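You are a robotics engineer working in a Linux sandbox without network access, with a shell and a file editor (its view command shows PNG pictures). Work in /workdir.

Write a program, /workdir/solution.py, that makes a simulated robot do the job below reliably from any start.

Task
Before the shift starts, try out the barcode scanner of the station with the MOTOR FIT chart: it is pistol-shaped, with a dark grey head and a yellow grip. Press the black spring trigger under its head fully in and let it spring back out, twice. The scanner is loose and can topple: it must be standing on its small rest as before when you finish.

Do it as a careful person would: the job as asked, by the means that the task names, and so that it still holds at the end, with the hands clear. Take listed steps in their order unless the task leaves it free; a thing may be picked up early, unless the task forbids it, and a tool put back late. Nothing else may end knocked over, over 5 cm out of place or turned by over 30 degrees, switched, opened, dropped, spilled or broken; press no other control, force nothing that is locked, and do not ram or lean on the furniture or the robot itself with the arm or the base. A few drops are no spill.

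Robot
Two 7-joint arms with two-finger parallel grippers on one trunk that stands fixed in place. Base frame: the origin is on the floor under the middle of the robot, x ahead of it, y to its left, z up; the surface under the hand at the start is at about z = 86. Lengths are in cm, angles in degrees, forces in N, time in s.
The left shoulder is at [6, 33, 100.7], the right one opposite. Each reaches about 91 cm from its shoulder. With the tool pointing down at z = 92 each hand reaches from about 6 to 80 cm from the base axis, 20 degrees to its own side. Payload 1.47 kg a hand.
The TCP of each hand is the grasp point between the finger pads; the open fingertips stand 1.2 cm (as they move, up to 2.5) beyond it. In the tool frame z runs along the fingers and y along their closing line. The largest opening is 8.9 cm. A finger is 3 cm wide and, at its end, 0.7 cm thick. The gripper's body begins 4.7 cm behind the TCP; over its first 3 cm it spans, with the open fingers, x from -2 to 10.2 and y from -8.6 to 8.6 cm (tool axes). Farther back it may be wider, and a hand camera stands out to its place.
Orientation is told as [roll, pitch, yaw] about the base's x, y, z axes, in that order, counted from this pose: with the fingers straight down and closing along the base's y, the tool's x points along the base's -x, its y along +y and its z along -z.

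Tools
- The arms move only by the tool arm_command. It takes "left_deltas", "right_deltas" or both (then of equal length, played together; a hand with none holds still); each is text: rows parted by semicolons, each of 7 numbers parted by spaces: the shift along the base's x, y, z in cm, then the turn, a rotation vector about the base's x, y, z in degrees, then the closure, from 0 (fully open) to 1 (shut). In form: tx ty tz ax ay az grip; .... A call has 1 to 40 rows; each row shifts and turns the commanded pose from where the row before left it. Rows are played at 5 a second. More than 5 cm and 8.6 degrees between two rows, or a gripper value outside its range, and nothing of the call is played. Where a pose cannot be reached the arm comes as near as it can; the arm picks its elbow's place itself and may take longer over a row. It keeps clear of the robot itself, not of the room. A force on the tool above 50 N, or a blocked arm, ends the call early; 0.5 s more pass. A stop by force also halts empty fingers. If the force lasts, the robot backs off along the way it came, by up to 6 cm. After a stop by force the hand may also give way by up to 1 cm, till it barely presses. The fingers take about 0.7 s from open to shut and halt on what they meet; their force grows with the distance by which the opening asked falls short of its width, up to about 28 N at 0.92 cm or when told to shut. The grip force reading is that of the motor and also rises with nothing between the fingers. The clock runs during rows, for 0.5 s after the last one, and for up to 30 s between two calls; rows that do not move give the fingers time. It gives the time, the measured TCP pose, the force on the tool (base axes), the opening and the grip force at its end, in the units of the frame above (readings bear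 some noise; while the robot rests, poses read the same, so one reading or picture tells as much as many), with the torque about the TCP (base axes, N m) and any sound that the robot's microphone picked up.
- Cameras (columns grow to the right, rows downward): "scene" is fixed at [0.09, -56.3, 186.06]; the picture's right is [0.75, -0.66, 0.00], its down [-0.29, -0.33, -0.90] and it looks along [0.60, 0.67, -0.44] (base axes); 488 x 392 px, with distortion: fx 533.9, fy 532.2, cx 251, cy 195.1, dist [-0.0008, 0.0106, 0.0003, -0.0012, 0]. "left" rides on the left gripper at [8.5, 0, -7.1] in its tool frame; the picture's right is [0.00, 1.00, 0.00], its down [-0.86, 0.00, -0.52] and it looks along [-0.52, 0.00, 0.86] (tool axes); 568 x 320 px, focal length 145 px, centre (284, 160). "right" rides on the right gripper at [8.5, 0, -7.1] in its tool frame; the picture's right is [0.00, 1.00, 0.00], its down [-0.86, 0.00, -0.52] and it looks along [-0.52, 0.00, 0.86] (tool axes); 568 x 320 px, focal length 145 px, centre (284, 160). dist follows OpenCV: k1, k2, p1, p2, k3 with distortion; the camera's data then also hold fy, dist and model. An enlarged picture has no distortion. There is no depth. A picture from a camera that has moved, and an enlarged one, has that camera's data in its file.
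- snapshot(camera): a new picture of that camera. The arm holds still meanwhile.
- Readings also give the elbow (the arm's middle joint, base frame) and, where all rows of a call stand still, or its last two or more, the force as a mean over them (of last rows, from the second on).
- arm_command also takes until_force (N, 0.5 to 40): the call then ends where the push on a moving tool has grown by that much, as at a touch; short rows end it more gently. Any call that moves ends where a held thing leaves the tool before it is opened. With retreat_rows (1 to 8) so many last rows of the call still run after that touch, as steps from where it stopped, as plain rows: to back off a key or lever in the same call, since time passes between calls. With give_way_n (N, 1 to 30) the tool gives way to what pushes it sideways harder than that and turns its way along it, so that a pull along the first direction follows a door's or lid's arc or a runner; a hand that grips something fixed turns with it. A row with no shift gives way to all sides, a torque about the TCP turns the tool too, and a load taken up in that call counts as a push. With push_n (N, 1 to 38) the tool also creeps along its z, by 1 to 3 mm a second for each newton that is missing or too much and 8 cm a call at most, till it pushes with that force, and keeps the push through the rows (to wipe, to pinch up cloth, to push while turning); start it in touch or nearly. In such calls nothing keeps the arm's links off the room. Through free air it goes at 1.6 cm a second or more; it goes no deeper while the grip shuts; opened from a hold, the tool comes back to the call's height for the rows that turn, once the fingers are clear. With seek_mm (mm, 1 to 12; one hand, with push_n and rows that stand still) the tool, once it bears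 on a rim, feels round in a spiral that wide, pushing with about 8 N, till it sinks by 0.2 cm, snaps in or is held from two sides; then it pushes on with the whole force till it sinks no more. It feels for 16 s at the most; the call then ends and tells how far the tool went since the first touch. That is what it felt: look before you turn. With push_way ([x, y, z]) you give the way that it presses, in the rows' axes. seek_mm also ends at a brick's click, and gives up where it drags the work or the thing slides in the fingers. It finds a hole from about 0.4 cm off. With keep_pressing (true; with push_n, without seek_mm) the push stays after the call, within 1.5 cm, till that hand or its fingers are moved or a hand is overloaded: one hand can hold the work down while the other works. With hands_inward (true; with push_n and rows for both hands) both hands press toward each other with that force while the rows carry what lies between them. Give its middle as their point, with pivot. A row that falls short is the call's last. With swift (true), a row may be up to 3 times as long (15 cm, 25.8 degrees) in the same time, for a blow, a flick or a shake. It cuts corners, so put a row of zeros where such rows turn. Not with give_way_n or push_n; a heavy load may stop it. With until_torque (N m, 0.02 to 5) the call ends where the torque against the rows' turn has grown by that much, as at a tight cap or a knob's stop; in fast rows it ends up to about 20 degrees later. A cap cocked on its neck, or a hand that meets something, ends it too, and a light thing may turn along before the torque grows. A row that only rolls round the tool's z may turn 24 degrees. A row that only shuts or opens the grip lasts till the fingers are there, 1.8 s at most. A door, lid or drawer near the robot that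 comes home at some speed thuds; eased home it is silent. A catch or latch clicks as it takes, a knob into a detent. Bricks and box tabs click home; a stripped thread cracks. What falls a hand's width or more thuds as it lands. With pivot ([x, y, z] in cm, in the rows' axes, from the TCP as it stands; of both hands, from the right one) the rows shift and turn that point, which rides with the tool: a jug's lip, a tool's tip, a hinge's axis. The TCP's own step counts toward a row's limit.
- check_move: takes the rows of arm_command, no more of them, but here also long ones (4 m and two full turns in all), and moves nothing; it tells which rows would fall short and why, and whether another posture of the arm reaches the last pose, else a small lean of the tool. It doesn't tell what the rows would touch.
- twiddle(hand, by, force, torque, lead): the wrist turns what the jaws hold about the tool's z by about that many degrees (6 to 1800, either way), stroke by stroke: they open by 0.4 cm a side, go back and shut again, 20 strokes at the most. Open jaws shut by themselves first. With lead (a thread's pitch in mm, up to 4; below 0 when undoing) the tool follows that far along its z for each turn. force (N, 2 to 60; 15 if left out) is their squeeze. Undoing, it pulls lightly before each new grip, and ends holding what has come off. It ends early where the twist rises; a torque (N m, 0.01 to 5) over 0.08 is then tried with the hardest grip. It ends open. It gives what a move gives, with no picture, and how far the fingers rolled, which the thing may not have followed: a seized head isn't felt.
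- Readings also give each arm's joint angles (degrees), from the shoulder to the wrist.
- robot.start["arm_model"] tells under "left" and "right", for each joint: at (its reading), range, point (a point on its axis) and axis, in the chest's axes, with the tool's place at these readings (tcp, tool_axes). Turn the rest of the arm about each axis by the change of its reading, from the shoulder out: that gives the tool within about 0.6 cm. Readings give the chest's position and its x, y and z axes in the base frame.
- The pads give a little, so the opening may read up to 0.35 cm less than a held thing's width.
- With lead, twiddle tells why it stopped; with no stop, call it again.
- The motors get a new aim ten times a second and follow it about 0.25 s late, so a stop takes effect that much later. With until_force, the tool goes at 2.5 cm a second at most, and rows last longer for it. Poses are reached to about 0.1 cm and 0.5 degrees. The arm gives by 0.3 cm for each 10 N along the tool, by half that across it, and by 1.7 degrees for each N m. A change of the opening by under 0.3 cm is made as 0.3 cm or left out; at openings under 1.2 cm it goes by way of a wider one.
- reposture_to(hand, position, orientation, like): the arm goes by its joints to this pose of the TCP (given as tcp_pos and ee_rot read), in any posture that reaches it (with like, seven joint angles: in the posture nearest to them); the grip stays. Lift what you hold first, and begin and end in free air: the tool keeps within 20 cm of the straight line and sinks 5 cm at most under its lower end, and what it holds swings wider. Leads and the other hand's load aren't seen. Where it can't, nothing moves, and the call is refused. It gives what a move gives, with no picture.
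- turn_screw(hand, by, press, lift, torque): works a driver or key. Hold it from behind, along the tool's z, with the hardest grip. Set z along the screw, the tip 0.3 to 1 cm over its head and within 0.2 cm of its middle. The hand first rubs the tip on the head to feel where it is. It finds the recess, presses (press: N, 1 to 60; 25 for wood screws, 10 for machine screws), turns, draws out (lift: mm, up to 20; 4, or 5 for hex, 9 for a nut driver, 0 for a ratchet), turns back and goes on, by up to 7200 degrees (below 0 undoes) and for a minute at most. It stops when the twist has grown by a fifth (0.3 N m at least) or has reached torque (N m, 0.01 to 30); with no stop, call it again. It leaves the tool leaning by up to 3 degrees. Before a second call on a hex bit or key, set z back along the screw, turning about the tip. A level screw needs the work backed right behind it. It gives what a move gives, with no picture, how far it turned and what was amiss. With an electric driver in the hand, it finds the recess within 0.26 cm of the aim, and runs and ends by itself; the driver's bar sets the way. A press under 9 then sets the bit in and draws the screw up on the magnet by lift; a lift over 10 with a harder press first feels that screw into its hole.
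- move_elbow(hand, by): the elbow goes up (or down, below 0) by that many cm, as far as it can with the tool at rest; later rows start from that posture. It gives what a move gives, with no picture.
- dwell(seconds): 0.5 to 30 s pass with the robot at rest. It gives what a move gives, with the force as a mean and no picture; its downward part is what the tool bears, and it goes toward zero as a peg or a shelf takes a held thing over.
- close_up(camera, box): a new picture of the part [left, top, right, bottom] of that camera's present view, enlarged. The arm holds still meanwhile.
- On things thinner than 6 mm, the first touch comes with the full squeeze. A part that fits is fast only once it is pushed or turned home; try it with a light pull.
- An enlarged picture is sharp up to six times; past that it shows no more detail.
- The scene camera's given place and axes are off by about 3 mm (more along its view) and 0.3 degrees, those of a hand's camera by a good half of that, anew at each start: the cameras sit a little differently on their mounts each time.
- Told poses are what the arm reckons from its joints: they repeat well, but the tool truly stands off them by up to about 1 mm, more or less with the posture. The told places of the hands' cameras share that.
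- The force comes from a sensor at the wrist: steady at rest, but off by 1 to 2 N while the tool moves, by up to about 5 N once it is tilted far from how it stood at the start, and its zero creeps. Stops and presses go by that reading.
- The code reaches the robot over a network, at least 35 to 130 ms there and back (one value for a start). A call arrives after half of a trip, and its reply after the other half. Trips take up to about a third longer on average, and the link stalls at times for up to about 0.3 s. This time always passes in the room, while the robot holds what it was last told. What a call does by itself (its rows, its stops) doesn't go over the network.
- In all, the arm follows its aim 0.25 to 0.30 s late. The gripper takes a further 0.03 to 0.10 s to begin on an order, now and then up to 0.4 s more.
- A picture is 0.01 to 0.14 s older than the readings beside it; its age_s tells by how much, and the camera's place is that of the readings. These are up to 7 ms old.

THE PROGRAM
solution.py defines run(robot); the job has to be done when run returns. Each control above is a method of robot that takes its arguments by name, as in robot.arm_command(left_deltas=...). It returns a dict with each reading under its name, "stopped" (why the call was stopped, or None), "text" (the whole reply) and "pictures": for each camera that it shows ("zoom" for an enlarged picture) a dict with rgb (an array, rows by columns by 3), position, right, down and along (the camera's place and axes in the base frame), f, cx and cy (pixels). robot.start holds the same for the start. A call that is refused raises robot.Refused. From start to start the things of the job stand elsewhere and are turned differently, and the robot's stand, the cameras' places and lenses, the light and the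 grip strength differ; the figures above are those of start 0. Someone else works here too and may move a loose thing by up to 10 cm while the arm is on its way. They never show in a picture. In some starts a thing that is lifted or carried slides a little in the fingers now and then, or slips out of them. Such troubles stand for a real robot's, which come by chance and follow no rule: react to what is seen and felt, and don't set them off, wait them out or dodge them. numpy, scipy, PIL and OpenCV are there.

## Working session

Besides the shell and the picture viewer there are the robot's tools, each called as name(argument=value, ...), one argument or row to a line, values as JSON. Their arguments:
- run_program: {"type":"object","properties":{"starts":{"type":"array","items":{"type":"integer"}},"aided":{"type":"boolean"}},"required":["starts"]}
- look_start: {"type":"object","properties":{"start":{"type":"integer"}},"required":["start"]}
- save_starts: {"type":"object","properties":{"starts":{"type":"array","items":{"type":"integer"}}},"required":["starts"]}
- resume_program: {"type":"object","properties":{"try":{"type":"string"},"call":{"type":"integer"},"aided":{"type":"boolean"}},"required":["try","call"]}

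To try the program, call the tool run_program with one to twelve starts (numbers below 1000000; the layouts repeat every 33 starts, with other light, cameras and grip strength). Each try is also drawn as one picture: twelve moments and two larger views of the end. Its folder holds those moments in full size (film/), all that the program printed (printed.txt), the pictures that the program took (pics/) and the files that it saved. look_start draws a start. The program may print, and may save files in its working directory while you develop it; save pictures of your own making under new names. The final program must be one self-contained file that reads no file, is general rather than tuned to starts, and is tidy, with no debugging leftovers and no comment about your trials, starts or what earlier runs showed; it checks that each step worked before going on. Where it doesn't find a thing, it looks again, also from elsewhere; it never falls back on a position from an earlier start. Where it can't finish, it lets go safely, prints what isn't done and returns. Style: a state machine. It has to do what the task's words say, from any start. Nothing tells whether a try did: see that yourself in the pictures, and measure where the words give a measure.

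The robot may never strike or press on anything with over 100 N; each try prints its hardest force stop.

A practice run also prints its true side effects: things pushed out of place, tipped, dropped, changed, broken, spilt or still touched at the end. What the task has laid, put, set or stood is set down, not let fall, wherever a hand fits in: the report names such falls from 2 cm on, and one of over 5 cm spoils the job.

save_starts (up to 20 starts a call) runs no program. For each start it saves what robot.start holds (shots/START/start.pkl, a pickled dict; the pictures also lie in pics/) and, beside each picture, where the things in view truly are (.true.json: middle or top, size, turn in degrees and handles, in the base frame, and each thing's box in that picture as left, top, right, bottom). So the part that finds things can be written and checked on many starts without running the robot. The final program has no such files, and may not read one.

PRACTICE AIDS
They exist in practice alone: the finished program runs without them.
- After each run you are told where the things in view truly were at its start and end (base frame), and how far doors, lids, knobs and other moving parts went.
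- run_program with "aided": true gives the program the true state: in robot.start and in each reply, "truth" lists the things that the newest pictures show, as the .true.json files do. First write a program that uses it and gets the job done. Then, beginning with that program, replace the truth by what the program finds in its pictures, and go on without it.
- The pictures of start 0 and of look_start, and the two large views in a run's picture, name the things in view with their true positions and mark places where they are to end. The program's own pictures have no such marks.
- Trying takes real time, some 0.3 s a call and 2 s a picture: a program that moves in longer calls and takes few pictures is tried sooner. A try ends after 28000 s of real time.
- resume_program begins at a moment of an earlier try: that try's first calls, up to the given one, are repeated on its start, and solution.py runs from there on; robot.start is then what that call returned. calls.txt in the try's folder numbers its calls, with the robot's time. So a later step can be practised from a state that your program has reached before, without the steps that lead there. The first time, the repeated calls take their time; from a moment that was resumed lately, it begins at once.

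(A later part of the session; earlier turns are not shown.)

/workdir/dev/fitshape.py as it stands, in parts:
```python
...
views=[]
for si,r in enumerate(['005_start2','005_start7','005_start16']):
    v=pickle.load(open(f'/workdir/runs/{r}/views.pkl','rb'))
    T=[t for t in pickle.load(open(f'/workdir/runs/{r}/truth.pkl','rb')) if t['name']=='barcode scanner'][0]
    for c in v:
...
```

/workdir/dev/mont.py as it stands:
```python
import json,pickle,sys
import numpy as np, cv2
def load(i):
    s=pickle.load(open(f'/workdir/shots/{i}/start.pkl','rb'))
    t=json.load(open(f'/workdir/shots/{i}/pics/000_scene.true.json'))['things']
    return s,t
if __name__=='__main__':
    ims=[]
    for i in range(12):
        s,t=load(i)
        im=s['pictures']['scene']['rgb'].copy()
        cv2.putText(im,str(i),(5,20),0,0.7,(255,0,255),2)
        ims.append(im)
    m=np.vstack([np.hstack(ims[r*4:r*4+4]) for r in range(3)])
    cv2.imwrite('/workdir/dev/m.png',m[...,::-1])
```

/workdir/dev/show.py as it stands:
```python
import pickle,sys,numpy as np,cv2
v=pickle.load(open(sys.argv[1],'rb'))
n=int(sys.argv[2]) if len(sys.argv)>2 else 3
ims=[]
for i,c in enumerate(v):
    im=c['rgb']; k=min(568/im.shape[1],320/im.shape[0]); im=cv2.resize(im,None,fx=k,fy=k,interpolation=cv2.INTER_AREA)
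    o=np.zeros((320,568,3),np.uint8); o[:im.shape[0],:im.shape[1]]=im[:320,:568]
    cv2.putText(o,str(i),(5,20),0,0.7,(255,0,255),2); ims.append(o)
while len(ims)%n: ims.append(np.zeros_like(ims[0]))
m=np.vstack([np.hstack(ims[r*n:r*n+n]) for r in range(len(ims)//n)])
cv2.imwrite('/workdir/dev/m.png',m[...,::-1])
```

Create /workdir/solution.py:
```python
"""Try out the station's barcode scanner: press its trigger twice and leave it standing.

The scanner is found by fitting a model of its shape to the pictures; only one in reach
counts, since those of the other stations stand farther off. One hand then comes level from
its side and squeezes the trigger against the back of the grip, so the scanner gets no net
push and is never lifted. Lengths are in cm, angles in degrees, forces in N.
"""
import itertools
from collections import namedtuple

import cv2
import numpy as np
from scipy.ndimage import map_coordinates, maximum_filter
from scipy.spatial import ConvexHull
from scipy.spatial.transform import Rotation

UP = np.array([0.0, 0.0, 1.0])


def unit(v):
    return v / np.linalg.norm(v, axis=-1, keepdims=True)


def wrap(angle):
    return (angle + 180.0) % 360.0 - 180.0


def turn(axes, angles):
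    return Rotation.from_euler(axes, angles, degrees=True).as_matrix()


# ---------------------------------------------------------------------------------------------
# The scanner's shape. Its frame has the origin on the rest, under the middle of the head;
# z is up and y points from the window to the back, the way the trigger goes in.
# ---------------------------------------------------------------------------------------------

FOOT = np.array([0.0, 2.0, 0.9])        # middle of the foot
MIDDLE = np.array([0.0, 0.5, 8.25])     # middle of the whole scanner
PINCH = np.array([0.0, 2.3, 9.0])       # halfway between the trigger and the back of the grip
TRIGGER_TRAVEL = 0.4
PRESSED_WIDTH = 4.39                    # from the trigger, fully in, to the back of the grip


class Solid:
    """A convex part, with sample points along its edges and on its faces."""

    def __init__(self, corners, colour, smooth=False):
        self.colour, self.smooth = colour, smooth
        hull = ConvexHull(corners)
        _, first, face_of = np.unique(hull.equations.round(4) + 0.0, axis=0,
                                      return_index=True, return_inverse=True)
        self.planes, face_of = hull.equations[first], face_of.ravel()

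        samples = []
        for i, neighbours in enumerate(hull.neighbors):
            for k, j in enumerate(neighbours):
                a, b = corners[np.delete(hull.simplices[i], k)]
                count = int(np.linalg.norm(b - a) / 0.45)
                if face_of[i] < face_of[j]:
                    samples += [(a + (b - a) * (n + 0.5) / count, unit(b - a), face_of[[i, j]])
                                for n in range(count)]
        self.edge_points, self.edge_tangents, self.edge_faces = map(np.array, zip(*samples))

        triangles = corners[hull.simplices]
        sides = triangles[:, 1:] - triangles[:, :1]
        areas = np.linalg.norm(np.cross(sides[:, 0], sides[:, 1]), axis=1)
        rng = np.random.default_rng(0)
        picks = rng.choice(len(areas), int(hull.area * 1.5), p=areas / areas.sum())
        mixes = rng.dirichlet([2, 2, 2], len(picks))
        self.face_points = np.einsum("nk,nkd->nd", mixes, triangles[picks])

    def edges(self, eye):
        """Points and tangents of the edges that face the eye; only the outline if smooth."""
        facing = (self.planes @ np.append(eye, 1.0) > 0)[self.edge_faces].sum(axis=1)
        shown = facing == 1 if self.smooth else facing > 0
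        return self.edge_points[shown], self.edge_tangents[shown]

    def hides(self, points, eye):
        """Which of the points have this part between them and the eye."""
        height = points @ self.planes[:, :3].T + self.planes[:, 3] + 0.01
        slope = (eye - points) @ self.planes[:, :3].T + 1e-12
        crossing = -height / slope
        enters = np.where(slope < 0, crossing, 0.0).max(axis=1)
        leaves = np.where(slope > 0, crossing, np.inf).min(axis=1)
        return enters < leaves


def chamfered_box(middle, half, chamfer, colour):
    corners = [np.add(middle, (np.subtract(half, chamfer) + chamfer * axis) * signs)
               for signs in itertools.product((-1, 1), repeat=3) for axis in np.eye(3)]
    return Solid(np.array(corners), colour)


def leaning_cylinder(middle, radius, half_length, colour):
    corners = [(radius * np.cos(a), radius * np.sin(a), z)
               for a in np.radians(np.arange(0, 360, 12)) for z in (-half_length, half_length)]
    return Solid(np.array(corners) @ turn("x", -6.6).T + middle, colour, smooth=True)


HEAD = chamfered_box((0, 0, 14.0), (3.1, 5.25, 2.5), 1.5, "grey")
TRIGGER = chamfered_box((0, 0.5, 9.7), (0.5, 0.6, 1.2), 0.2, "grey")
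PARTS = (
    HEAD,
    TRIGGER,
    chamfered_box((0, -5.3, 13.86), (2.3, 0.08, 1.4), 0.0, "red"),
    chamfered_box(FOOT, (2.3, 2.9, 0.9), 0.55, "yellow"),
    leaning_cylinder((0, 2.58, 6.6), 1.67, 5.2, "grey"),
    leaning_cylinder((-0.38, 2.05, 6.6), 1.46, 4.5, "yellow"),
)


class Place(namedtuple("Place", "origin yaw")):
    """Where the upright scanner stands, in the base frame."""

    @property
    def axes(self):
        return turn("z", self.yaw)

    def point(self, local):
        return local @ self.axes.T + self.origin

    def local(self, point):
        return (point - self.origin) @ self.axes

    def near(self, other, distance, angle):
        return (np.linalg.norm(self.point(PINCH) - other.point(PINCH)) <= distance
                and abs(wrap(self.yaw - other.yaw)) <= angle)

    def __str__(self):
        return f"{self.origin.round(2).tolist()}, turned {wrap(self.yaw):.1f}"


def unhidden(points, eye):
    return ~np.any([part.hides(points, eye) for part in PARTS], axis=0)


def visible_edges(place, eye, parts=PARTS):
    """Points and tangents, in the base frame, of those parts' edges that the eye can see."""
    eye = place.local(eye)
    points, tangents = map(np.vstack, zip(*(part.edges(eye) for part in parts)))
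    seen = unhidden(points, eye)
    return place.point(points[seen]), tangents[seen] @ place.axes.T


def visible_faces(place, eye, colour):
    """Points, in the base frame, on the faces of that colour that the eye can see."""
    points = np.vstack([part.face_points for part in PARTS if part.colour == colour])
    return place.point(points[unhidden(points, place.local(eye))])


# ---------------------------------------------------------------------------------------------
# Finding the scanner in pictures.
# ---------------------------------------------------------------------------------------------

PX_PER_CM = 12.0        # scale at which the model is matched
PATCH = 384             # side of the matched patch, px
DIRECTIONS = 12         # edge directions told apart
MIN_EDGES = 0.55        # share of the model's edges that a picture has to show
MIN_YELLOW = 0.6        # share of its yellow faces that have to look yellow

Fit = namedtuple("Fit", "place edges yellow")


def depth_of(picture, points):
    return (points - picture["position"]) @ picture["along"]


def project(picture, points):
    """Pixel (column, row) of base-frame points, counted from the middle of the first pixel."""
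    offset = points - picture["position"]
    depth = np.maximum(depth_of(picture, points), 1e-3)
    x, y = offset @ picture["right"] / depth, offset @ picture["down"] / depth
    if picture.get("dist") is not None:
        k1, k2, p1, p2, k3 = picture["dist"]
        r2 = np.minimum(x * x + y * y, 1.0)
        radial = 1 + r2 * (k1 + r2 * (k2 + r2 * k3))
        x, y = (x * radial + 2 * p1 * x * y + p2 * (r2 + 2 * x * x),
                y * radial + 2 * p2 * x * y + p1 * (r2 + 2 * y * y))
    return np.stack([picture["cx"] - 0.5 + picture["f"] * x,
                     picture["cy"] - 0.5 + picture.get("fy", picture["f"]) * y], axis=-1)


def sample(image, pixels):
    return map_coordinates(image, [pixels[..., 1], pixels[..., 0]], order=1)


def colour_maps(rgb):
    """How yellow and how grey each pixel is, from 0 to 1, whatever its brightness."""
    rgb = cv2.GaussianBlur(rgb.astype(np.float32), (0, 0), 0.6)
    top = rgb.max(axis=2) + 15
    yellow = (rgb[..., :2].min(axis=2) - rgb[..., 2]) / top
    saturation = np.ptp(rgb, axis=2) / top
    return {"yellow": np.clip((yellow - 0.22) / 0.22, 0, 1),
            "grey": np.clip(1.8 - 4 * saturation, 0, 1)}


def box_around(picture, point, half):
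    """The part of a picture that shows that many cm round a point; None if out of view."""
    size = np.array(picture["rgb"].shape[1::-1])
    pixel, depth = project(picture, point), depth_of(picture, point)
    if depth < 1 or np.any(pixel < 0) or np.any(pixel >= size):
        return None
    reach = half * picture["f"] / depth
    return [int(v) for v in (*np.maximum(pixel - reach, 0), *np.minimum(pixel + reach, size))]


def foot_candidates(pictures, shoulders, reach, count=8):
    """Spots in reach, best first, where two cameras see yellow with a grey head above it."""
    middle = np.mean(shoulders, axis=0)
    axes = (np.arange(35.0, reach), np.arange(-60.0, 60.0), np.arange(-15.0, 55.0, 0.7))
    grid = np.stack(np.meshgrid(*axes, indexing="ij"), axis=-1) + middle
    votes = []
    for picture in pictures:
        maps = colour_maps(picture["rgb"])
        yellow = sample(cv2.GaussianBlur(maps["yellow"], (0, 0), 1.2), project(picture, grid))
        grey = sample(cv2.GaussianBlur(maps["grey"], (0, 0), 2.0),
                      project(picture, grid + 13 * UP))
        bare_below = 1 - np.roll(yellow, 3, axis=2)
        votes.append(yellow * bare_below * (0.3 + 0.7 * grey))
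    votes = np.sort(votes, axis=0)
    score = votes[:-1].sum(axis=0) + 0.2 * votes[-1]
    score[np.min([np.linalg.norm(grid - s, axis=-1) for s in shoulders], axis=0) > reach] = 0
    peaks = (score == maximum_filter(score, 7)) & (votes[-2] > 0.15) & (score > 0)
    return grid[peaks][np.argsort(-score[peaks])[:count]]


class Patch:
    """The part of a picture round a point, at a fixed scale, with its colours and edges."""

    def __init__(self, picture, point):
        self.picture, self.eye = picture, picture["position"]
        self.depth = depth_of(picture, point)
        self.zoom = PX_PER_CM * self.depth / picture["f"]
        self.shift = PATCH / 2 - self.zoom * project(picture, point)
        warp = np.column_stack([self.zoom * np.eye(2), self.shift])
        rgb = cv2.GaussianBlur(picture["rgb"].astype(np.float32), (0, 0), 0.45 / self.zoom)
        rgb = cv2.warpAffine(rgb, warp, (PATCH, PATCH), borderMode=cv2.BORDER_REPLICATE)
        self.colours = colour_maps(rgb)
        self.tone = cv2.GaussianBlur(np.sqrt(rgb / 255), (0, 0), 0.9)
        self.slope_y, self.slope_x = np.gradient(self.tone, axis=(0, 1))

    def pixels(self, points):
        return project(self.picture, points) * self.zoom + self.shift

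    def edge_pixels(self, points, tangents):
        """Where edge points fall in the patch, and the edges' normals there."""
        pixels = self.pixels(points)
        along = unit(self.pixels(points + 0.01 * tangents) - pixels)
        return pixels, along[:, ::-1] * (-1, 1)

    def edge_maps(self):
        """For each direction of the normal, how surely such an edge runs near each pixel."""
        maps = []
        for angle in np.arange(DIRECTIONS) * np.pi / DIRECTIONS:
            c, s = np.float32(np.cos(angle)), np.float32(np.sin(angle))
            across = np.linalg.norm(c * self.slope_x + s * self.slope_y, axis=2)
            along = np.linalg.norm(c * self.slope_y - s * self.slope_x, axis=2)
            edge = np.maximum(cv2.GaussianBlur(across - 1.5 * along, (0, 0), 1.0), 0)
            maps.append(cv2.GaussianBlur(edge / (edge + 0.008), (0, 0), 1.2))
        return np.array(maps)

    def find_edges(self, pixels, normals, span):
        """Offset along each normal to the likeliest edge within the span, and if there is one."""
        steps = np.arange(-span - 0.5, span + 0.51, 0.25)
        line = pixels[:, None] + steps[None, :, None] * normals[:, None]
        tangents = normals[:, None, ::-1] * (-1, 1)
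        slopes = []
        for slope_x, slope_y in zip(self.slope_x.T, self.slope_y.T):
            slopes.append(np.mean([sample(slope_x.T, line + side * tangents) * normals[:, :1]
                                   + sample(slope_y.T, line + side * tangents) * normals[:, 1:]
                                   for side in (-2, 0, 2)], axis=0))
        strength = np.linalg.norm(slopes, axis=0)
        inner = strength[:, 1:-1]
        peaks = np.where((inner >= strength[:, :-2]) & (inner > strength[:, 2:]), inner, 0)
        best = (np.sqrt(peaks) * np.exp(-0.5 * (steps[1:-1] / span) ** 2)).argmax(axis=1)
        return steps[1:-1][best], peaks[np.arange(len(best)), best] > 0.005

    def edge_share(self, points, tangents):
        """The share of these edge points at which the patch shows an edge."""
        offsets, found = self.find_edges(*self.edge_pixels(points, tangents), span=2.5)
        return float(np.mean(found & (np.abs(offsets) <= 0.75))) if len(points) else 0.0

    def refine(self, place, parts=PARTS, spans=(6, 5, 4, 3, 2, 2)):
        """Move the model till its edges lie on those of the picture."""
        for span in spans:
            points, tangents = visible_edges(place, self.eye, parts)
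            pixels, normals = self.edge_pixels(points, tangents)
            offsets, found = self.find_edges(pixels, normals, span)
            motions = [*np.eye(3), np.radians(1) * np.cross(UP, points - place.origin)]
            gains = np.column_stack([((self.pixels(points + 0.01 * m) - pixels) * normals).sum(1)
                                     for m in motions]) / 0.01
            step = np.zeros(4)
            for _ in range(5):
                weights = found / (1 + (4 * (offsets - gains @ step) / span) ** 2)
                weighted = gains.T * weights
                step = np.linalg.solve(weighted @ gains + np.diag([2, 2, 2, 0.05]),
                                       weighted @ offsets)
            place = Place(place.origin + step[:3], place.yaw + step[3])
        yellow = self.pixels(visible_faces(place, self.eye, "yellow"))
        return Fit(place, self.edge_share(*visible_edges(place, self.eye, parts)),
                   float(np.mean(sample(self.colours["yellow"], yellow) > 0.5)))

    def search(self, foot, count=4):
        """Rough places, best first, for a scanner of any turn with its foot near that point."""
        shifts = np.array(list(itertools.product(range(-36, 37, 2), repeat=2)))

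        def mean_at(maps, pixels, layers=0):
            spots = np.clip(pixels.round().astype(int), 36, PATCH - 37)
            flat = (layers * PATCH + spots[:, 1]) * PATCH + spots[:, 0]
            return maps.ravel()[flat[:, None] + shifts @ (1, PATCH)].mean(axis=0)

        edge_maps = self.edge_maps()
        sideways = np.array([self.picture["right"], self.picture["down"]]) / PX_PER_CM
        places, scores = [], []
        for yaw in range(0, 360, 8):
            place = Place(foot - turn("z", yaw) @ FOOT, yaw)
            pixels, normals = self.edge_pixels(*visible_edges(place, self.eye))
            angles = np.arctan2(normals[:, 1], normals[:, 0]) / np.pi * DIRECTIONS
            score = mean_at(edge_maps, pixels, angles.round().astype(int) % DIRECTIONS)
            for colour, weight in (("yellow", 0.3), ("grey", 0.2)):
                faces = self.pixels(visible_faces(place, self.eye, colour))
                score += weight * mean_at(self.colours[colour], faces)
            places.append(Place(place.origin + shifts[score.argmax()] @ sideways, yaw))
            scores.append(score.max())
        scores = np.array(scores)
        peaks = np.flatnonzero(scores == maximum_filter(scores, 3, mode="wrap"))
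        return [places[i] for i in peaks[np.argsort(-scores[peaks])[:count]]]


def best_fit(picture, foot):
    """The best fit of the model with its foot near that point."""
    patch = Patch(picture, foot + (MIDDLE - FOOT)[2] * UP)
    return max(map(patch.refine, patch.search(foot)), key=lambda f: f.edges + 0.3 * f.yellow)


def convincing(fit):
    return fit.edges >= MIN_EDGES and fit.yellow >= MIN_YELLOW


def trigger_stuck_in(picture, place):
    """Whether the picture shows the trigger's face at its inner end and not at its outer one."""
    patch = Patch(picture, place.point(MIDDLE))
    points, tangents = visible_edges(place, patch.eye, [TRIGGER])
    face = (place.local(points)[:, 1] < 0) & (np.abs(tangents[:, 2]) > 0.9)
    outer, inner = (patch.edge_share(points[face] + travel * place.axes[:, 1], tangents[face])
                    for travel in (0, TRIGGER_TRAVEL))
    return outer < 0.1 and inner > 0.9


# ---------------------------------------------------------------------------------------------
# Moving the hands.
# ---------------------------------------------------------------------------------------------

SIDE = {"left": 1, "right": -1}
TOOL_DOWN = np.diag([-1.0, 1.0, -1.0])
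ARM_REACH = 91.0
FULL_OPENING = 8.9
MAX_ROWS = 40


def tool_axes(heading, pitch, roll=180.0):
    """Fingers pointing to that heading and pitch, closing level; camera on top at roll 180."""
    return turn("ZY", [heading, -90 - pitch]) @ TOOL_DOWN @ turn("z", roll)


def closure(opening):
    return 1 - opening / FULL_OPENING


def rows_through(poses, grip, step=3.0, angle=7.0):
    """Rows that lead from the first (position, axes) through the others."""
    rows = []
    for (here, axes), (there, new_axes) in zip(poses, poses[1:]):
        shift = there - here
        spin = Rotation.from_matrix(new_axes @ axes.T).as_rotvec(degrees=True)
        count = int(max(np.linalg.norm(shift) / step, np.linalg.norm(spin) / angle)) + 1
        rows += [[*shift / count, *spin / count, grip]] * count
    return rows


def as_text(rows_by_hand):
    return {f"{hand}_deltas": "; ".join(" ".join(f"{v:.4f}" for v in row) for row in rows)
            for hand, rows in rows_by_hand.items()}


class Hands:
    """The robot's two hands, with their latest readings."""

    def __init__(self, robot):
        self.robot, self.reading = robot, robot.start

    def read(self, hand, name):
        return self.reading[f"{hand}_{name}"]

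    def pose(self, hand):
        return (np.array(self.read(hand, "tcp_pos"), float),
                turn("xyz", self.read(hand, "ee_rot")) @ TOOL_DOWN)

    def shoulder(self, hand):
        start = self.robot.start
        joint = start["arm_model"][hand]["point"][0]
        return np.add(start["chest position"], np.dot(joint, start["chest axes"]))

    def is_at(self, hand, pose, distance=0.4, angle=2.0):
        here, axes = self.pose(hand)
        off = np.degrees(Rotation.from_matrix(pose[1] @ axes.T).magnitude())
        return np.linalg.norm(pose[0] - here) <= distance and off <= angle

    def play(self, rows_by_hand, **options):
        """Play rows for one hand or both; False if they were stopped."""
        length = max(map(len, rows_by_hand.values()))
        padded = {hand: rows + [[0] * 6 + rows[-1][6:]] * (length - len(rows))
                  for hand, rows in rows_by_hand.items()}
        for first in range(0, length, MAX_ROWS):
            part = {hand: rows[first:first + MAX_ROWS] for hand, rows in padded.items()}
            self.reading = self.robot.arm_command(**as_text(part), **options)
            if self.reading["stopped"]:
                print("Stopped:", self.reading["stopped"])
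                return False
        return True

    def move(self, hand, pose, grip=0.0, step=3.0, **options):
        """Go straight to a pose; True if the hand got there."""
        rows = rows_through([self.pose(hand), pose], grip, step)
        return self.play({hand: rows}, **options) and self.is_at(hand, pose)

    def set_grip(self, hand, grip, rows=3):
        return self.play({hand: [[0] * 6 + [grip]] * rows})

    def can_reach(self, hand, poses):
        rows = rows_through([self.pose(hand), *poses], 0.0, step=6.0, angle=15.0)
        return "every row is in reach" in self.robot.check_move(**as_text({hand: rows}))["text"]

    def way_to_look(self, hand, position, heading, pitch):
        """Poses that lead to a look ahead; a hand that points down rolls its camera on top."""
        here, axes = self.pose(hand)
        if axes[2, 2] > -0.9:
            return [(here, axes), (position, tool_axes(heading, pitch))]
        wrist_axis = self.robot.start["arm_model"][hand]
        sense = np.dot(wrist_axis["axis"][-1], wrist_axis["tool_axes"][2])
        roll = -180 * np.sign(sense * self.read(hand, "joint angles")[-1])
        return [(here, axes)] + [
            (here + t * (position - here), tool_axes(t * heading, t * (pitch + 90) - 90, t * roll))
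            for t in np.linspace(0, 1, 7)[1:]]


# ---------------------------------------------------------------------------------------------
# The job, as a state machine: each state is a method that returns the next one.
# ---------------------------------------------------------------------------------------------

PRESSES = 2
STAND_OFFS = (15.0, 7.5)    # distances from the scanner at which the hand looks and aims anew
LOOSE_OPENING = 6.5         # leaves the trigger and the grip free between the presses
GUARD_FORCE = 12.0          # ends a move beside the scanner
MAX_SURVEYS = 6

# Where the left hand looks from (the right one mirrors it): position, heading, pitch.
VIEWPOINTS = (((42, 28, 135), -28, 0), ((43, 20, 143), -10, 0), ((42, 36, 128), -15, 10))

# How a hand meets the scanner: which side of it (a turn from its yaw), and at what pitch.
Approach = namedtuple("Approach", "hand turn pitch")


class Job:
    def __init__(self, robot):
        self.robot, self.hands = robot, Hands(robot)
        self.surveys = 0
        self.presses = 0
        self.place = None           # where the scanner was last seen
        self.first_grip = None      # where it stood when the fingers first shut on it
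        self.approach = None
        self.way_out = None         # the pose that takes the fingers clear of the scanner
        self.way_home = None        # the pose that the working hand set out from
        self.trouble = None

    def run(self):
        state = self.survey
        while state:
            try:
                state = state()
            except self.robot.Refused as refusal:
                self.trouble = f"a call was refused ({refusal})"
                state = None if state == self.give_up else self.give_up
        if self.trouble:
            print(f"Not done, after {self.presses} of {PRESSES} presses: {self.trouble}.")
        else:
            print("Done: the trigger was pressed twice and the scanner stands on its rest.")

    # States

    def survey(self):
        """Look for the scanner with all cameras, from another viewpoint each time."""
        if self.surveys == MAX_SURVEYS:
            return self.give_up
        if not self.retreat():
            return self.fail("the hand could not draw back")
        position, heading, pitch = VIEWPOINTS[self.surveys % len(VIEWPOINTS)]
        self.surveys += 1
        ways = {hand: self.hands.way_to_look(hand, np.multiply(position, (1.0, side, 1.0)),
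                                             side * heading, pitch)
                for hand, side in SIDE.items()}
        if not self.hands.play({hand: rows_through(way, 0.0) for hand, way in ways.items()}):
            return self.fail("the arms were stopped on their way to look")
        self.place = self.find_scanner()
        if self.place is None:
            return self.retry("no standing scanner is in view")
        print("Scanner at", self.place)
        return self.judge if self.presses == PRESSES else self.plan

    def plan(self):
        """Choose the hand and the side from which the trigger can be squeezed."""
        for approach in self.approaches():
            way = [self.hand_pose(approach, distance) for distance in (*STAND_OFFS, 0.0)]
            if self.hands.can_reach(approach.hand, way):
                self.approach, self.way_home = approach, self.hands.pose(approach.hand)
                print(f"The {approach.hand} hand comes in at a heading of "
                      f"{wrap(self.place.yaw + approach.turn):.0f}, pitch {approach.pitch}")
                return self.aim
        return self.retry("no hand reaches the scanner's side")

    def aim(self):
        """Come nearer in stages, and at each one see that the scanner is where it was."""
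        hand = self.approach.hand
        for distance in STAND_OFFS:
            for _ in range(3):
                if not self.hands.move(hand, self.hand_pose(self.approach, distance)):
                    return self.retry("the hand did not get beside the scanner")
                self.way_out = self.hand_pose(self.approach, STAND_OFFS[0])
                expected = self.place
                fit, _ = self.look(hand, expected.point(FOOT))
                if not fit or not fit.place.near(expected, 4.0, 20.0):
                    return self.retry("the scanner is no longer where it was")
                self.place = fit.place
                if self.place.near(expected, 1.0, 5.0):
                    break
            else:
                return self.retry("the sightings of the scanner do not agree")
        return self.straddle

    def straddle(self):
        """Slide the open fingers in under the head, before the trigger and behind the grip."""
        if not self.hands.move(self.approach.hand, self.hand_pose(self.approach, 0.0),
                               step=0.5, until_force=GUARD_FORCE):
            return self.retry("the fingers did not get round the grip")
        return self.centre

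    def centre(self):
        """See that the scanner stands midway between the fingers, and narrow them."""
        hand = self.approach.hand
        picture = self.snapshot(hand)
        fit = Patch(picture, self.place.point(HEAD.face_points.mean(axis=0))).refine(
            self.place, [HEAD], spans=(10, 8, 6, 4, 3, 2, 2))
        print(f"Between the fingers: {fit.place}, edges {fit.edges:.2f}")
        if fit.edges < MIN_EDGES or not fit.place.near(self.place, 1.0, 6.0):
            return self.retry("the scanner does not stand between the fingers")
        slide = self.place.local(fit.place.point(PINCH))[1] - PINCH[1]
        self.place = Place(self.place.origin + slide * self.place.axes[:, 1], self.place.yaw)
        if not self.hands.move(hand, self.hand_pose(self.approach, 0.0), closure(LOOSE_OPENING)):
            return self.retry("the hand did not centre on the grip")
        return self.press

    def press(self):
        """Shut in one go: part-way openings make the trigger chatter."""
        hand = self.approach.hand
        self.first_grip = self.first_grip or self.place
        clicked = False
        for _ in range(2):
            finished = self.hands.set_grip(hand, 1.0, rows=4)
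            clicked = clicked or "click" in str(self.hands.reading.get("heard"))
            width, force = self.hands.read(hand, "width"), self.hands.read(hand, "grip_force")
            print(f"Squeeze: {width} cm, {force} N, {'a' if clicked else 'no'} click")
            if finished and abs(width - PRESSED_WIDTH) <= (0.3 if clicked else 0.15):
                self.presses += 1
                return self.release
        return self.retry("the trigger did not go fully in")

    def release(self):
        """Open till the fingers touch nothing, so that the trigger springs out."""
        hand = self.approach.hand
        for _ in range(2):
            self.hands.set_grip(hand, closure(LOOSE_OPENING), rows=5)
            if self.hands.read(hand, "width") > LOOSE_OPENING - 0.5:
                return self.centre if self.presses < PRESSES else self.withdraw
        return self.fail("the fingers did not let the trigger go")

    def withdraw(self):
        """Draw the fingers out and look at the scanner and its trigger."""
        if not self.leave_scanner():
            return self.fail("the hand could not draw back")
        fit, picture = self.look(self.approach.hand, self.place.point(FOOT))
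        if not fit:
            return self.retry("the scanner is not seen standing")
        if trigger_stuck_in(picture, fit.place):
            return self.fail("the trigger has not sprung back out")
        self.place = fit.place
        return self.judge

    def judge(self):
        """Check that the scanner stands as before, and take the hand well clear."""
        drop = abs(self.place.origin[2] - self.first_grip.origin[2])
        if drop > 1.0 or not self.place.near(self.first_grip, 2.5, 15.0):
            return self.fail(f"the scanner has shifted to {self.place}")
        self.trouble = None if self.retreat() else "the hand could not draw back"
        return None

    def give_up(self):
        """Let go and take the hand clear."""
        self.retreat()
        return None

    # What the states share

    def retry(self, trouble):
        print(f"Looking again: {trouble}")
        self.trouble = trouble
        return self.survey

    def fail(self, trouble):
        self.trouble = trouble
        return self.give_up

    def snapshot(self, camera):
        return self.robot.snapshot(camera=camera)["pictures"][camera]

    def look(self, camera, foot, overview=None):
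        """The scanner's fit in a close-up round that foot, or None, and the close-up."""
        box = box_around(overview or self.snapshot(camera), foot + 7.5 * UP, 12.0)
        if box is None:
            return None, None
        picture = self.robot.close_up(camera=camera, box=box)["pictures"]["zoom"]
        fit = best_fit(picture, foot)
        print(f"Seen by {camera}: {fit.place}, edges {fit.edges:.2f}, yellow {fit.yellow:.2f}")
        return (fit if convincing(fit) else None), picture

    def find_scanner(self):
        """The place of a scanner in reach on which two cameras agree, or None."""
        overviews = {camera: self.snapshot(camera) for camera in (*SIDE, "scene")}
        shoulders = [self.hands.shoulder(hand) for hand in SIDE]
        for foot in foot_candidates(overviews.values(), shoulders, ARM_REACH):
            fits = []
            for camera, overview in overviews.items():
                fit, _ = self.look(camera, foot, overview)
                if not fit:
                    continue
                for other in fits:
                    if fit.place.near(other.place, 2.5, 12.0):
                        return max(fit, other, key=lambda f: f.edges).place
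                fits.append(fit)
        return None

    def approaches(self):
        """Ways to the scanner's side: level and square first, each with the nearer hand."""
        for pitch, skew in ((0, 0), (0, 7), (10, 0), (10, 7)):
            for side in sorted((0, 180), key=lambda s: abs(wrap(self.place.yaw + s))):
                heading = wrap(self.place.yaw + side)
                wrist = self.place.point(PINCH) - 30 * tool_axes(heading, 0)[:, 2]
                if abs(heading) <= 110:
                    yield Approach("left" if wrist[1] > 0 else "right",
                                   side - skew * np.sign(heading), pitch)

    def hand_pose(self, approach, distance):
        """The hand's pose at that level distance from the pinch."""
        heading = self.place.yaw + approach.turn
        lowered = 2.0 * np.sin(np.radians(approach.pitch)) * UP
        return (self.place.point(PINCH) - lowered - distance * tool_axes(heading, 0)[:, 2],
                tool_axes(heading, approach.pitch))

    def leave_scanner(self):
        """Open wide, then back out the way the hand came in."""
        if self.way_out is None:
            return True
        hand = self.approach.hand
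        self.hands.set_grip(hand, 0.0)
        self.hands.move(hand, self.way_out, step=1.0)
        if not self.hands.is_at(hand, self.way_out, 2.0, 6.0):
            return False
        self.way_out = None
        return True

    def retreat(self):
        """Take the working hand back to where it set out from."""
        if not self.leave_scanner():
            return False
        if self.way_home is not None:
            self.hands.move(self.approach.hand, self.way_home)
            if not self.hands.is_at(self.approach.hand, self.way_home, 3.0, 10.0):
                return False
            self.way_home = None
        return True


def run(robot):
    Job(robot).run()
```

```text
Existing file was successfully overwritten at /workdir/solution.py
```

```bash
cd /workdir/dev; cat > off1.py <<'E'
import sys,time; sys.path.insert(0,'/workdir')
import solution as S
from mont import *
rng=np.random.default_rng(1)
def truth(t):
    T=[x for x in t if x['name']=='barcode scanner'][0]; return S.Place(np.array(T['centre'][:2]+[126.4]),T['yaw'])
def rep(tag,c,P):
    t0=time.time(); f=S.best_fit(c,P.point(S.FOOT)+rng.uniform(-1,1,3))
    print(tag,(f.place.origin-P.origin).round(2),round(S.wrap(f.place.yaw-P.yaw),1),round(f.edges,2),round(f.yellow,2),round(time.time()-t0,1),S.trigger_stuck_in(c,f.place))
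for r in ['005_start2','005_start7','005_start16']:
    P=truth(pickle.load(open(f'/workdir/runs/{r}/truth.pkl','rb')))
    for c in pickle.load(open(f'/workdir/runs/{r}/views.pkl','rb')):
        if 'wide' not in c['src']: rep(r[4:]+' '+c['src'],c,P)
ms=set()
for i in range(33):
    s,t=load(i); c=s['pictures']['scene']; ms.add((c.get('model'),tuple(np.round(c.get('dist',[0]),1))))
    if i%3==0: rep(f'wide scene {i}',c,truth(t))
print(ms)
E
python3 off1.py
```

```text
start2 scene [0.22 0.21 0.1 ] -0.1 0.82 0.91 0.6 False
start2 left [-0.29 -0.17  0.02] -0.6 0.86 0.93 0.5 False
start2 left [-0.08 -0.22 -0.15] 0.4 0.75 1.0 0.5 False
start2 right [0.21 0.03 0.27] -0.1 0.79 1.0 0.5 False
start2 right [ 0.21 -0.01  0.19] -0.3 0.83 0.97 0.5 False
start7 scene [0.08 0.5  0.13] -0.3 0.8 1.0 0.5 False
start7 left [-0.24 -0.09 -0.07] -1.6 0.73 0.9 0.5 False
start7 left [-0.15 -0.18 -0.06] -0.9 0.76 0.97 0.6 False
start7 right [0.01 0.1  0.25] -0.2 0.78 0.71 0.6 False
start7 right [-0.01  0.09  0.26] -0.2 0.76 0.96 0.6 False
start16 scene [ 0.18  0.7  -0.35] -0.2 0.79 0.71 0.6 False
start16 left [-0.08 -0.12 -0.19] -0.4 0.78 1.0 0.6 False
start16 left [-0.95  0.   -0.57] -1.1 0.38 0.78 0.6 False
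start16 right [0.32 0.33 0.14] -0.0 0.82 0.96 0.6 False
start16 right [0.37 0.15 0.07] 0.0 0.72 1.0 0.6 False
wide scene 0 [-0.2  -0.77  0.08] -0.3 0.7 1.0 0.6 False
wide scene 3 [ 0.48 -0.72 -0.22] -0.6 0.7 1.0 0.8 False
wide scene 6 [-0.32 -0.05 -0.74] 0.4 0.49 0.7 0.8 False
wide scene 9 [-0.57 -0.42 -0.03] -1.1 0.49 0.87 0.6 False
wide scene 12 [-0.26 -1.78 -0.2 ] -0.9 0.44 0.86 0.7 False
wide scene 15 [ 0.03  0.48 -0.13] -0.2 0.66 1.0 0.6 False
wide scene 18 [-0.02  0.23 -0.39] -0.3 0.72 0.94 0.6 False
wide scene 21 [-0.03 -0.37  0.1 ] -1.7 0.57 0.85 0.8 False
wide scene 24 [-0.36 -0.37  0.85] -0.1 0.71 0.91 0.7 False
wide scene 27 [-0.14  0.11  0.11] 0.6 0.86 0.89 0.9 False
wide scene 30 [-0.15 -0.44 -0.16] 0.1 0.67 0.91 0.7 False
{('radial', (np.float64(-0.0), np.float64(0.0), np.float64(0.0), np.float64(-0.0), np.float64(0.0)))}
```

run_program(
  starts=[0,16,5],
)

```text
start 0: the program ran to its end; ended at 39 s after 27 calls; force stops 0; side effects: none; picture: runs/010_start0/film.png
truly, at the start (base frame, cm): motor station scanner trigger middle [68.1, -10.3, 136.1], slid to -0.0 (shut 0.0, open 0.4); barcode scanner middle [68.3, -10.8, 134.6], turned 25.0 degrees; parts crate middle [70.2, -29.2, 118.0], turned -90.0 degrees; pump cover middle [70.6, -25.5, 113.0], turned -90.0 degrees; rusty valve with a torn seal middle [51.0, 21.0, 88.1], turned -60.0 degrees; actuator housing middle [56.0, 33.0, 88.5], turned -88.0 degrees; non-return valve middle [53.4, 14.2, 88.5], turned 17.0 degrees; pump cover middle [76.1, -32.9, 115.5], turned -90.0 degrees; pump cover middle [76.1, -25.5, 115.5], turned -90.0 degrees
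truly, at the end (base frame, cm): motor station scanner trigger middle [68.1, -10.1, 136.1], slid to -0.0 (shut 0.0, open 0.4); barcode scanner middle [68.3, -10.6, 134.6], turned 26.0 degrees; parts crate middle [70.2, -29.2, 118.0], turned -90.0 degrees; pump cover middle [65.2, -25.5, 110.4], turned -90.0 degrees; pump cover middle [65.2, -32.9, 110.4], turned -90.0 degrees; pump cover middle [70.6, -25.5, 113.0], turned -90.0 degrees; pump cover middle [70.6, -32.9, 113.0], turned -90.0 degrees; motor station emergency stop middle [73.9, 34.3, 156.7], slid to -0.0 (shut 0.0, open 0.8); pump cover middle [76.1, -25.5, 115.5], turned -90.0 degrees; pump cover middle [76.1, -32.9, 115.5], turned -90.0 degrees; motor station reset button middle [76.0, 40.4, 157.1], slid to -0.0 (shut 0.0, open 0.4); motor station mode switch middle [75.1, 44.0, 156.9], turned to 0.0 degrees (shut 0.0, open 90.0)
truly, parts that move: motor station scanner trigger slides from 0 (shut) to 4 (open) mm: -0 at the start, -0 to 4 on the way, -0 at the end; motor station emergency stop slides from 0 (shut) to 8 (open) mm: -0 at the start, -0 to -0 on the way, -0 at the end; motor station reset button slides from 0 (shut) to 4 (open) mm: -0 at the start, -0 to -0 on the way, -0 at the end; motor station mode switch turns from 0 (shut) to 90 (open) degrees: 0 at the start, 0 to 0 on the way, 0 at the end; front instruction leaf turns from 0 (shut) to 95 (open) degrees: 0 at the start, 0 to 0 on the way, 0 at the end; middle instruction leaf turns from 0 (shut) to 91 (open) degrees: 0 at the start, 0 to 0 on the way, 0 at the end; back instruction leaf turns from 0 (shut) to 87 (open) degrees: 0 at the start, 0 to 0 on the way, 0 at the end; motor station nutrunner slides from 0 (shut) to 210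 (open) mm: -0 at the start, -0 to -0 on the way, -0 at the end
Seen by left: [68.01, -10.73, 126.57], turned 24.5, edges 0.82, yellow 0.84
Seen by right: [68.29, -10.7, 126.39], turned 25.8, edges 0.73, yellow 1.00
Scanner at [68.01, -10.73, 126.57], turned 24.5
The right hand comes in at a heading of 24, pitch 0
Seen by right: [68.24, -10.75, 126.42], turned 25.2, edges 0.76, yellow 1.00
Seen by right: [68.24, -10.72, 126.44], turned 25.0, edges 0.75, yellow 1.00
Between the fingers: [68.31, -10.76, 126.41], turned 24.8, edges 0.84
Squeeze: 4.39 cm, 28.5 N, a click
Between the fingers: [68.31, -10.67, 126.42], turned 25.4, edges 0.86
Squeeze: 4.39 cm, 27.7 N, a click
Seen by right: [68.24, -10.59, 126.43], turned 25.6, edges 0.74, yellow 1.00
Done: the trigger was pressed twice and the scanner stands on its rest.

start 16: the program ran to its end; ended at 69 s after 56 calls; force stops 0; side effects: none; picture: runs/010_start16/film.png
truly, at the start (base frame, cm): motor station scanner trigger middle [63.5, -8.2, 136.1], slid to -0.0 (shut 0.0, open 0.4); barcode scanner middle [64.1, -8.2, 134.6], turned 90.0 degrees; parts crate middle [65.2, -29.2, 118.0], turned -90.0 degrees; rusty valve with a torn seal middle [46.0, 21.0, 88.1], turned -60.0 degrees; actuator housing middle [51.0, 33.0, 88.5], turned -88.0 degrees; non-return valve middle [48.4, 14.2, 88.5], turned 17.0 degrees; pump motor middle [57.2, 51.1, 92.7], turned -81.0 degrees; motor station start button middle [60.6, -23.5, 91.6], slid to -0.0 (shut 0.0, open 0.4); non-return valve middle [52.0, 14.2, 88.5], turned -169.0 degrees; non-return valve middle [48.4, 10.6, 88.5], turned -4.0 degrees; job card middle [50.0, -17.0, 86.0], turned -85.0 degrees; actuator housing middle [57.0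, -45.0, 88.5], turned -90.0 degrees
truly, at the end (base frame, cm): motor station scanner trigger middle [63.5, -8.2, 136.1], slid to -0.0 (shut 0.0, open 0.4); barcode scanner middle [64.1, -8.2, 134.6], turned 90.0 degrees; motor station emergency stop middle [68.9, 34.3, 156.7], slid to -0.0 (shut 0.0, open 0.8); parts crate middle [65.2, -29.2, 118.0], turned -90.0 degrees; front instruction leaf middle [71.2, -21.4, 166.0], turned to 0.0 degrees (shut 0.0, open 95.0); middle instruction leaf middle [72.1, -23.1, 166.0], turned to 0.0 degrees (shut 0.0, open 91.0); motor station reset button middle [71.0, 40.4, 157.1], slid to -0.0 (shut 0.0, open 0.4); pump cover middle [60.2, -25.5, 110.4], turned -90.0 degrees; back instruction leaf middle [73.0, -24.7, 166.0], turned to 0.0 degrees (shut 0.0, open 87.0); pump cover middle [65.6, -25.5, 113.0], turned -90.0 degrees; motor station mode switch middle [70.1, 44.0, 156.9], turned to 0.0 degrees (shut 0.0, open 90.0); pump cover middle [60.2, -32.9, 110.4], turned -90.0 degrees; pump cover middle [71.1, -25.5, 115.5], turned -90.0 degrees; pump cover middle [65.6, -32.9, 113.0], turned -90.0 degrees; pump cover middle [71.1, -32.9, 115.5], turned -90.0 degrees
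truly, parts that move: motor station scanner trigger slides from 0 (shut) to 4 (open) mm: -0 at the start, -0 to 4 on the way, -0 at the end; motor station start button slides from 0 (shut) to 4 (open) mm: -0 at the start, -0 to -0 on the way, -0 at the end; motor station emergency stop slides from 0 (shut) to 8 (open) mm: -0 at the start, -0 to -0 on the way, -0 at the end; motor station reset button slides from 0 (shut) to 4 (open) mm: -0 at the start, -0 to -0 on the way, -0 at the end; motor station mode switch turns from 0 (shut) to 90 (open) degrees: 0 at the start, 0 to 0 on the way, 0 at the end; front instruction leaf turns from 0 (shut) to 95 (open) degrees: 0 at the start, 0 to 0 on the way, 0 at the end; middle instruction leaf turns from 0 (shut) to 91 (open) degrees: 0 at the start, 0 to 0 on the way, 0 at the end; back instruction leaf turns from 0 (shut) to 87 (open) degrees: 0 at the start, 0 to 0 on the way, 0 at the end
rned 89.7, edges 0.78, yellow 0.72
Seen by left: [49.39, -25.08, 136.88], turned 15.8, edges 0.38, yellow 0.25
Seen by right: [49.74, -17.37, 135.51], turned 136.4, edges 0.29, yellow 0.38
Seen by scene: [48.87, -22.08, 136.18], turned -5.4, edges 0.43, yellow 0.11
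Seen by left: [83.71, -17.98, 139.94], turned 46.4, edges 0.42, yellow 0.72
Seen by right: [84.87, -15.39, 139.7], turned 134.1, edges 0.25, yellow 0.91
Seen by scene: [84.2, -17.07, 141.09], turned 14.8, edges 0.49, yellow 0.00
Seen by left: [50.46, 34.41, 122.84], turned -1.4, edges 0.34, yellow 0.00
Seen by right: [50.73, 43.64, 124.13], turned -175.5, edges 0.29, yellow 0.97
Seen by scene: [57.2, 39.11, 119.87], turned 82.6, edges 0.37, yellow 0.18
Seen by left: [80.45, -7.17, 142.76], turned 53.9, edges 0.37, yellow 0.44
Seen by right: [83.02, -5.37, 142.59], turned 124.8, edges 0.27, yellow 0.37
Seen by scene: [81.9, -8.43, 141.98], turned 14.5, edges 0.41, yellow 0.21
Seen by left: [55.4, 5.92, 87.28], turned 125.7, edges 0.30, yellow 0.67
Seen by right: [53.47, 4.76, 84.87], turned -169.4, edges 0.24, yellow 0.45
Seen by scene: [51.48, 8.33, 83.9], turned -179.3, edges 0.42, yellow 0.34
Seen by left: [83.87, -0.12, 138.23], turned 60.9, edges 0.46, yellow 0.28
Seen by right: [79.74, 3.36, 140.64], turned -46.8, edges 0.28, yellow 0.00
Seen by scene: [83.3, 3.18, 135.66], turned 105.0, edges 0.31, yellow 0.52
Seen by left: [57.29, 2.96, 83.17], turned 110.1, edges 0.29, yellow 0.65
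Seen by right: [54.12, 3.54, 82.78], turned -38.5, edges 0.22, yellow 0.59
Seen by scene: [55.5, 3.29, 83.24], turned -176.2, edges 0.34, yellow 0.31
Looking again: no standing scanner is in view
Seen by left: [65.41, -9.28, 124.94], turned 92.9, edges 0.30, yellow 0.88
Seen by right: [64.29, -7.98, 126.12], turned 90.0, edges 0.77, yellow 0.98
Seen by scene: [64.28, -7.52, 126.04], turned 89.7, edges 0.79, yellow 0.72
Scanner at [64.28, -7.52, 126.04], turned 89.7
The right hand comes in at a heading of 90, pitch 0
Seen by right: [63.96, -7.76, 126.24], turned 90.7, edges 0.76, yellow 1.00
Seen by right: [63.98, -7.76, 126.28], turned 90.6, edges 0.75, yellow 0.97
Between the fingers: [64.02, -7.7, 126.33], turned 90.1, edges 0.89
Squeeze: 4.35 cm, 27.4 N, a click
Between the fingers: [64.01, -7.73, 126.3], turned 90.0, edges 0.88
Squeeze: 4.35 cm, 28.2 N, a click
Seen by right: [63.97, -7.71, 126.23], turned 90.6, edges 0.77, yellow 0.97
Done: the trigger was pressed twice and the scanner stands on its rest.

start 5: the program ran to its end; ended at 38 s after 27 calls; force stops 0; side effects: none; picture: runs/010_start5/film.png
truly, at the start (base frame, cm): motor station scanner trigger middle [74.0, 5.3, 136.1], slid to -0.0 (shut 0.0, open 0.4); barcode scanner middle [74.5, 5.6, 134.6], turned 120.0 degrees; rusty valve with a torn seal middle [56.0, 36.0, 88.1], turned -60.0 degrees; non-return valve middle [58.4, 29.2, 88.5], turned 17.0 degrees; non-return valve middle [58.4, 25.6, 88.5], turned -4.0 degrees; non-return valve middle [58.4, 22.0, 88.5], turned 33.0 degrees
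truly, at the end (base frame, cm): motor station scanner trigger middle [74.1, 5.4, 136.1], slid to -0.0 (shut 0.0, open 0.4); barcode scanner middle [74.6, 5.7, 134.6], turned 121.0 degrees; pump cover middle [70.2, -17.9, 110.4], turned -90.0 degrees; parts crate middle [75.2, -14.2, 118.0], turned -90.0 degrees; pump cover middle [70.2, -10.5, 110.4], turned -90.0 degrees; pump cover middle [75.6, -17.9, 113.0], turned -90.0 degrees; pump cover middle [75.6, -10.5, 113.0], turned -90.0 degrees
truly, parts that move: motor station scanner trigger slides from 0 (shut) to 4 (open) mm: -0 at the start, -0 to 4 on the way, -0 at the end; motor station nutrunner slides from 0 (shut) to 210 (open) mm: -0 at the start, -0 to -0 on the way, -0 at the end; motor station emergency stop slides from 0 (shut) to 8 (open) mm: -0 at the start, -0 to -0 on the way, -0 at the end; front instruction leaf turns from 0 (shut) to 95 (open) degrees: 0 at the start, 0 to 0 on the way, 0 at the end; middle instruction leaf turns from 0 (shut) to 91 (open) degrees: 0 at the start, 0 to 0 on the way, 0 at the end; back instruction leaf turns from 0 (shut) to 87 (open) degrees: 0 at the start, 0 to 0 on the way, 0 at the end; motor station clamp arm turns from -2 (shut) to 70 (open) degrees: 66.4 at the start, 66.4 to 66.4 on the way, 66.4 at the end; motor station clamp pad slides from 0 (shut) to 1 (open) mm: -0 at the start, -0 to -0 on the way, -0 at the end
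Seen by left: [74.27, 5.72, 126.3], turned 120.0, edges 0.77, yellow 0.70
Seen by right: [74.51, 5.99, 126.17], turned 121.0, edges 0.70, yellow 0.77
Scanner at [74.27, 5.72, 126.3], turned 120.0
The left hand comes in at a heading of -60, pitch 0
Seen by left: [74.36, 5.9, 126.27], turned 119.8, edges 0.76, yellow 0.89
Seen by left: [74.38, 5.87, 126.3], turned 119.8, edges 0.78, yellow 0.82
Between the fingers: [74.47, 5.9, 126.27], turned 120.2, edges 0.85
Squeeze: 4.4 cm, 28.0 N, a click
Between the fingers: [74.46, 5.92, 126.25], turned 120.4, edges 0.86
Squeeze: 4.4 cm, 27.8 N, a click
Seen by left: [74.47, 5.88, 126.3], turned 119.9, edges 0.77, yellow 0.92
Done: the trigger was pressed twice and the scanner stands on its rest.
```

```bash
cd /workdir; head -4 runs/010_start16/printed.txt; ls runs/010_start16/pics | grep png | head -12 | tr '\n' ' '; head -8 runs/010_start16/calls.txt | cut -c1-120; python3 - <<'E'
import glob,cv2,pickle
fs=sorted(glob.glob('runs/010_start16/pics/*.png'))[3:9]
pickle.dump([dict(rgb=cv2.imread(f)[...,::-1]) for f in fs],open('dev/v.pkl','wb'))
E
python3 dev/show.py dev/v.pkl
```

```text
Seen by left: [62.88, -6.46, 126.35], turned 86.1, edges 0.47, yellow 0.31
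Seen by right: [63.0, -6.41, 126.19], turned 151.0, edges 0.41, yellow 0.82
Seen by scene: [64.28, -7.54, 126.03], turned 89.7, edges 0.78, yellow 0.72
Seen by left: [49.39, -25.08, 136.88], turned 15.8, edges 0.38, yellow 0.25
000_left.png 000_right.png 000_scene.png 003_left.png 004_right.png 005_scene.png 006_zoom.png 007_zoom.png 008_zoom.png 009_zoom.png 010_zoom.png 011_zoom.png 1 6.7 s arm_command
2 6.8 s snapshot
3 6.9 s snapshot
4 7.1 s snapshot
5 8.0 s close_up
6 9.0 s close_up
7 9.9 s close_up
8 10.9 s close_up
```

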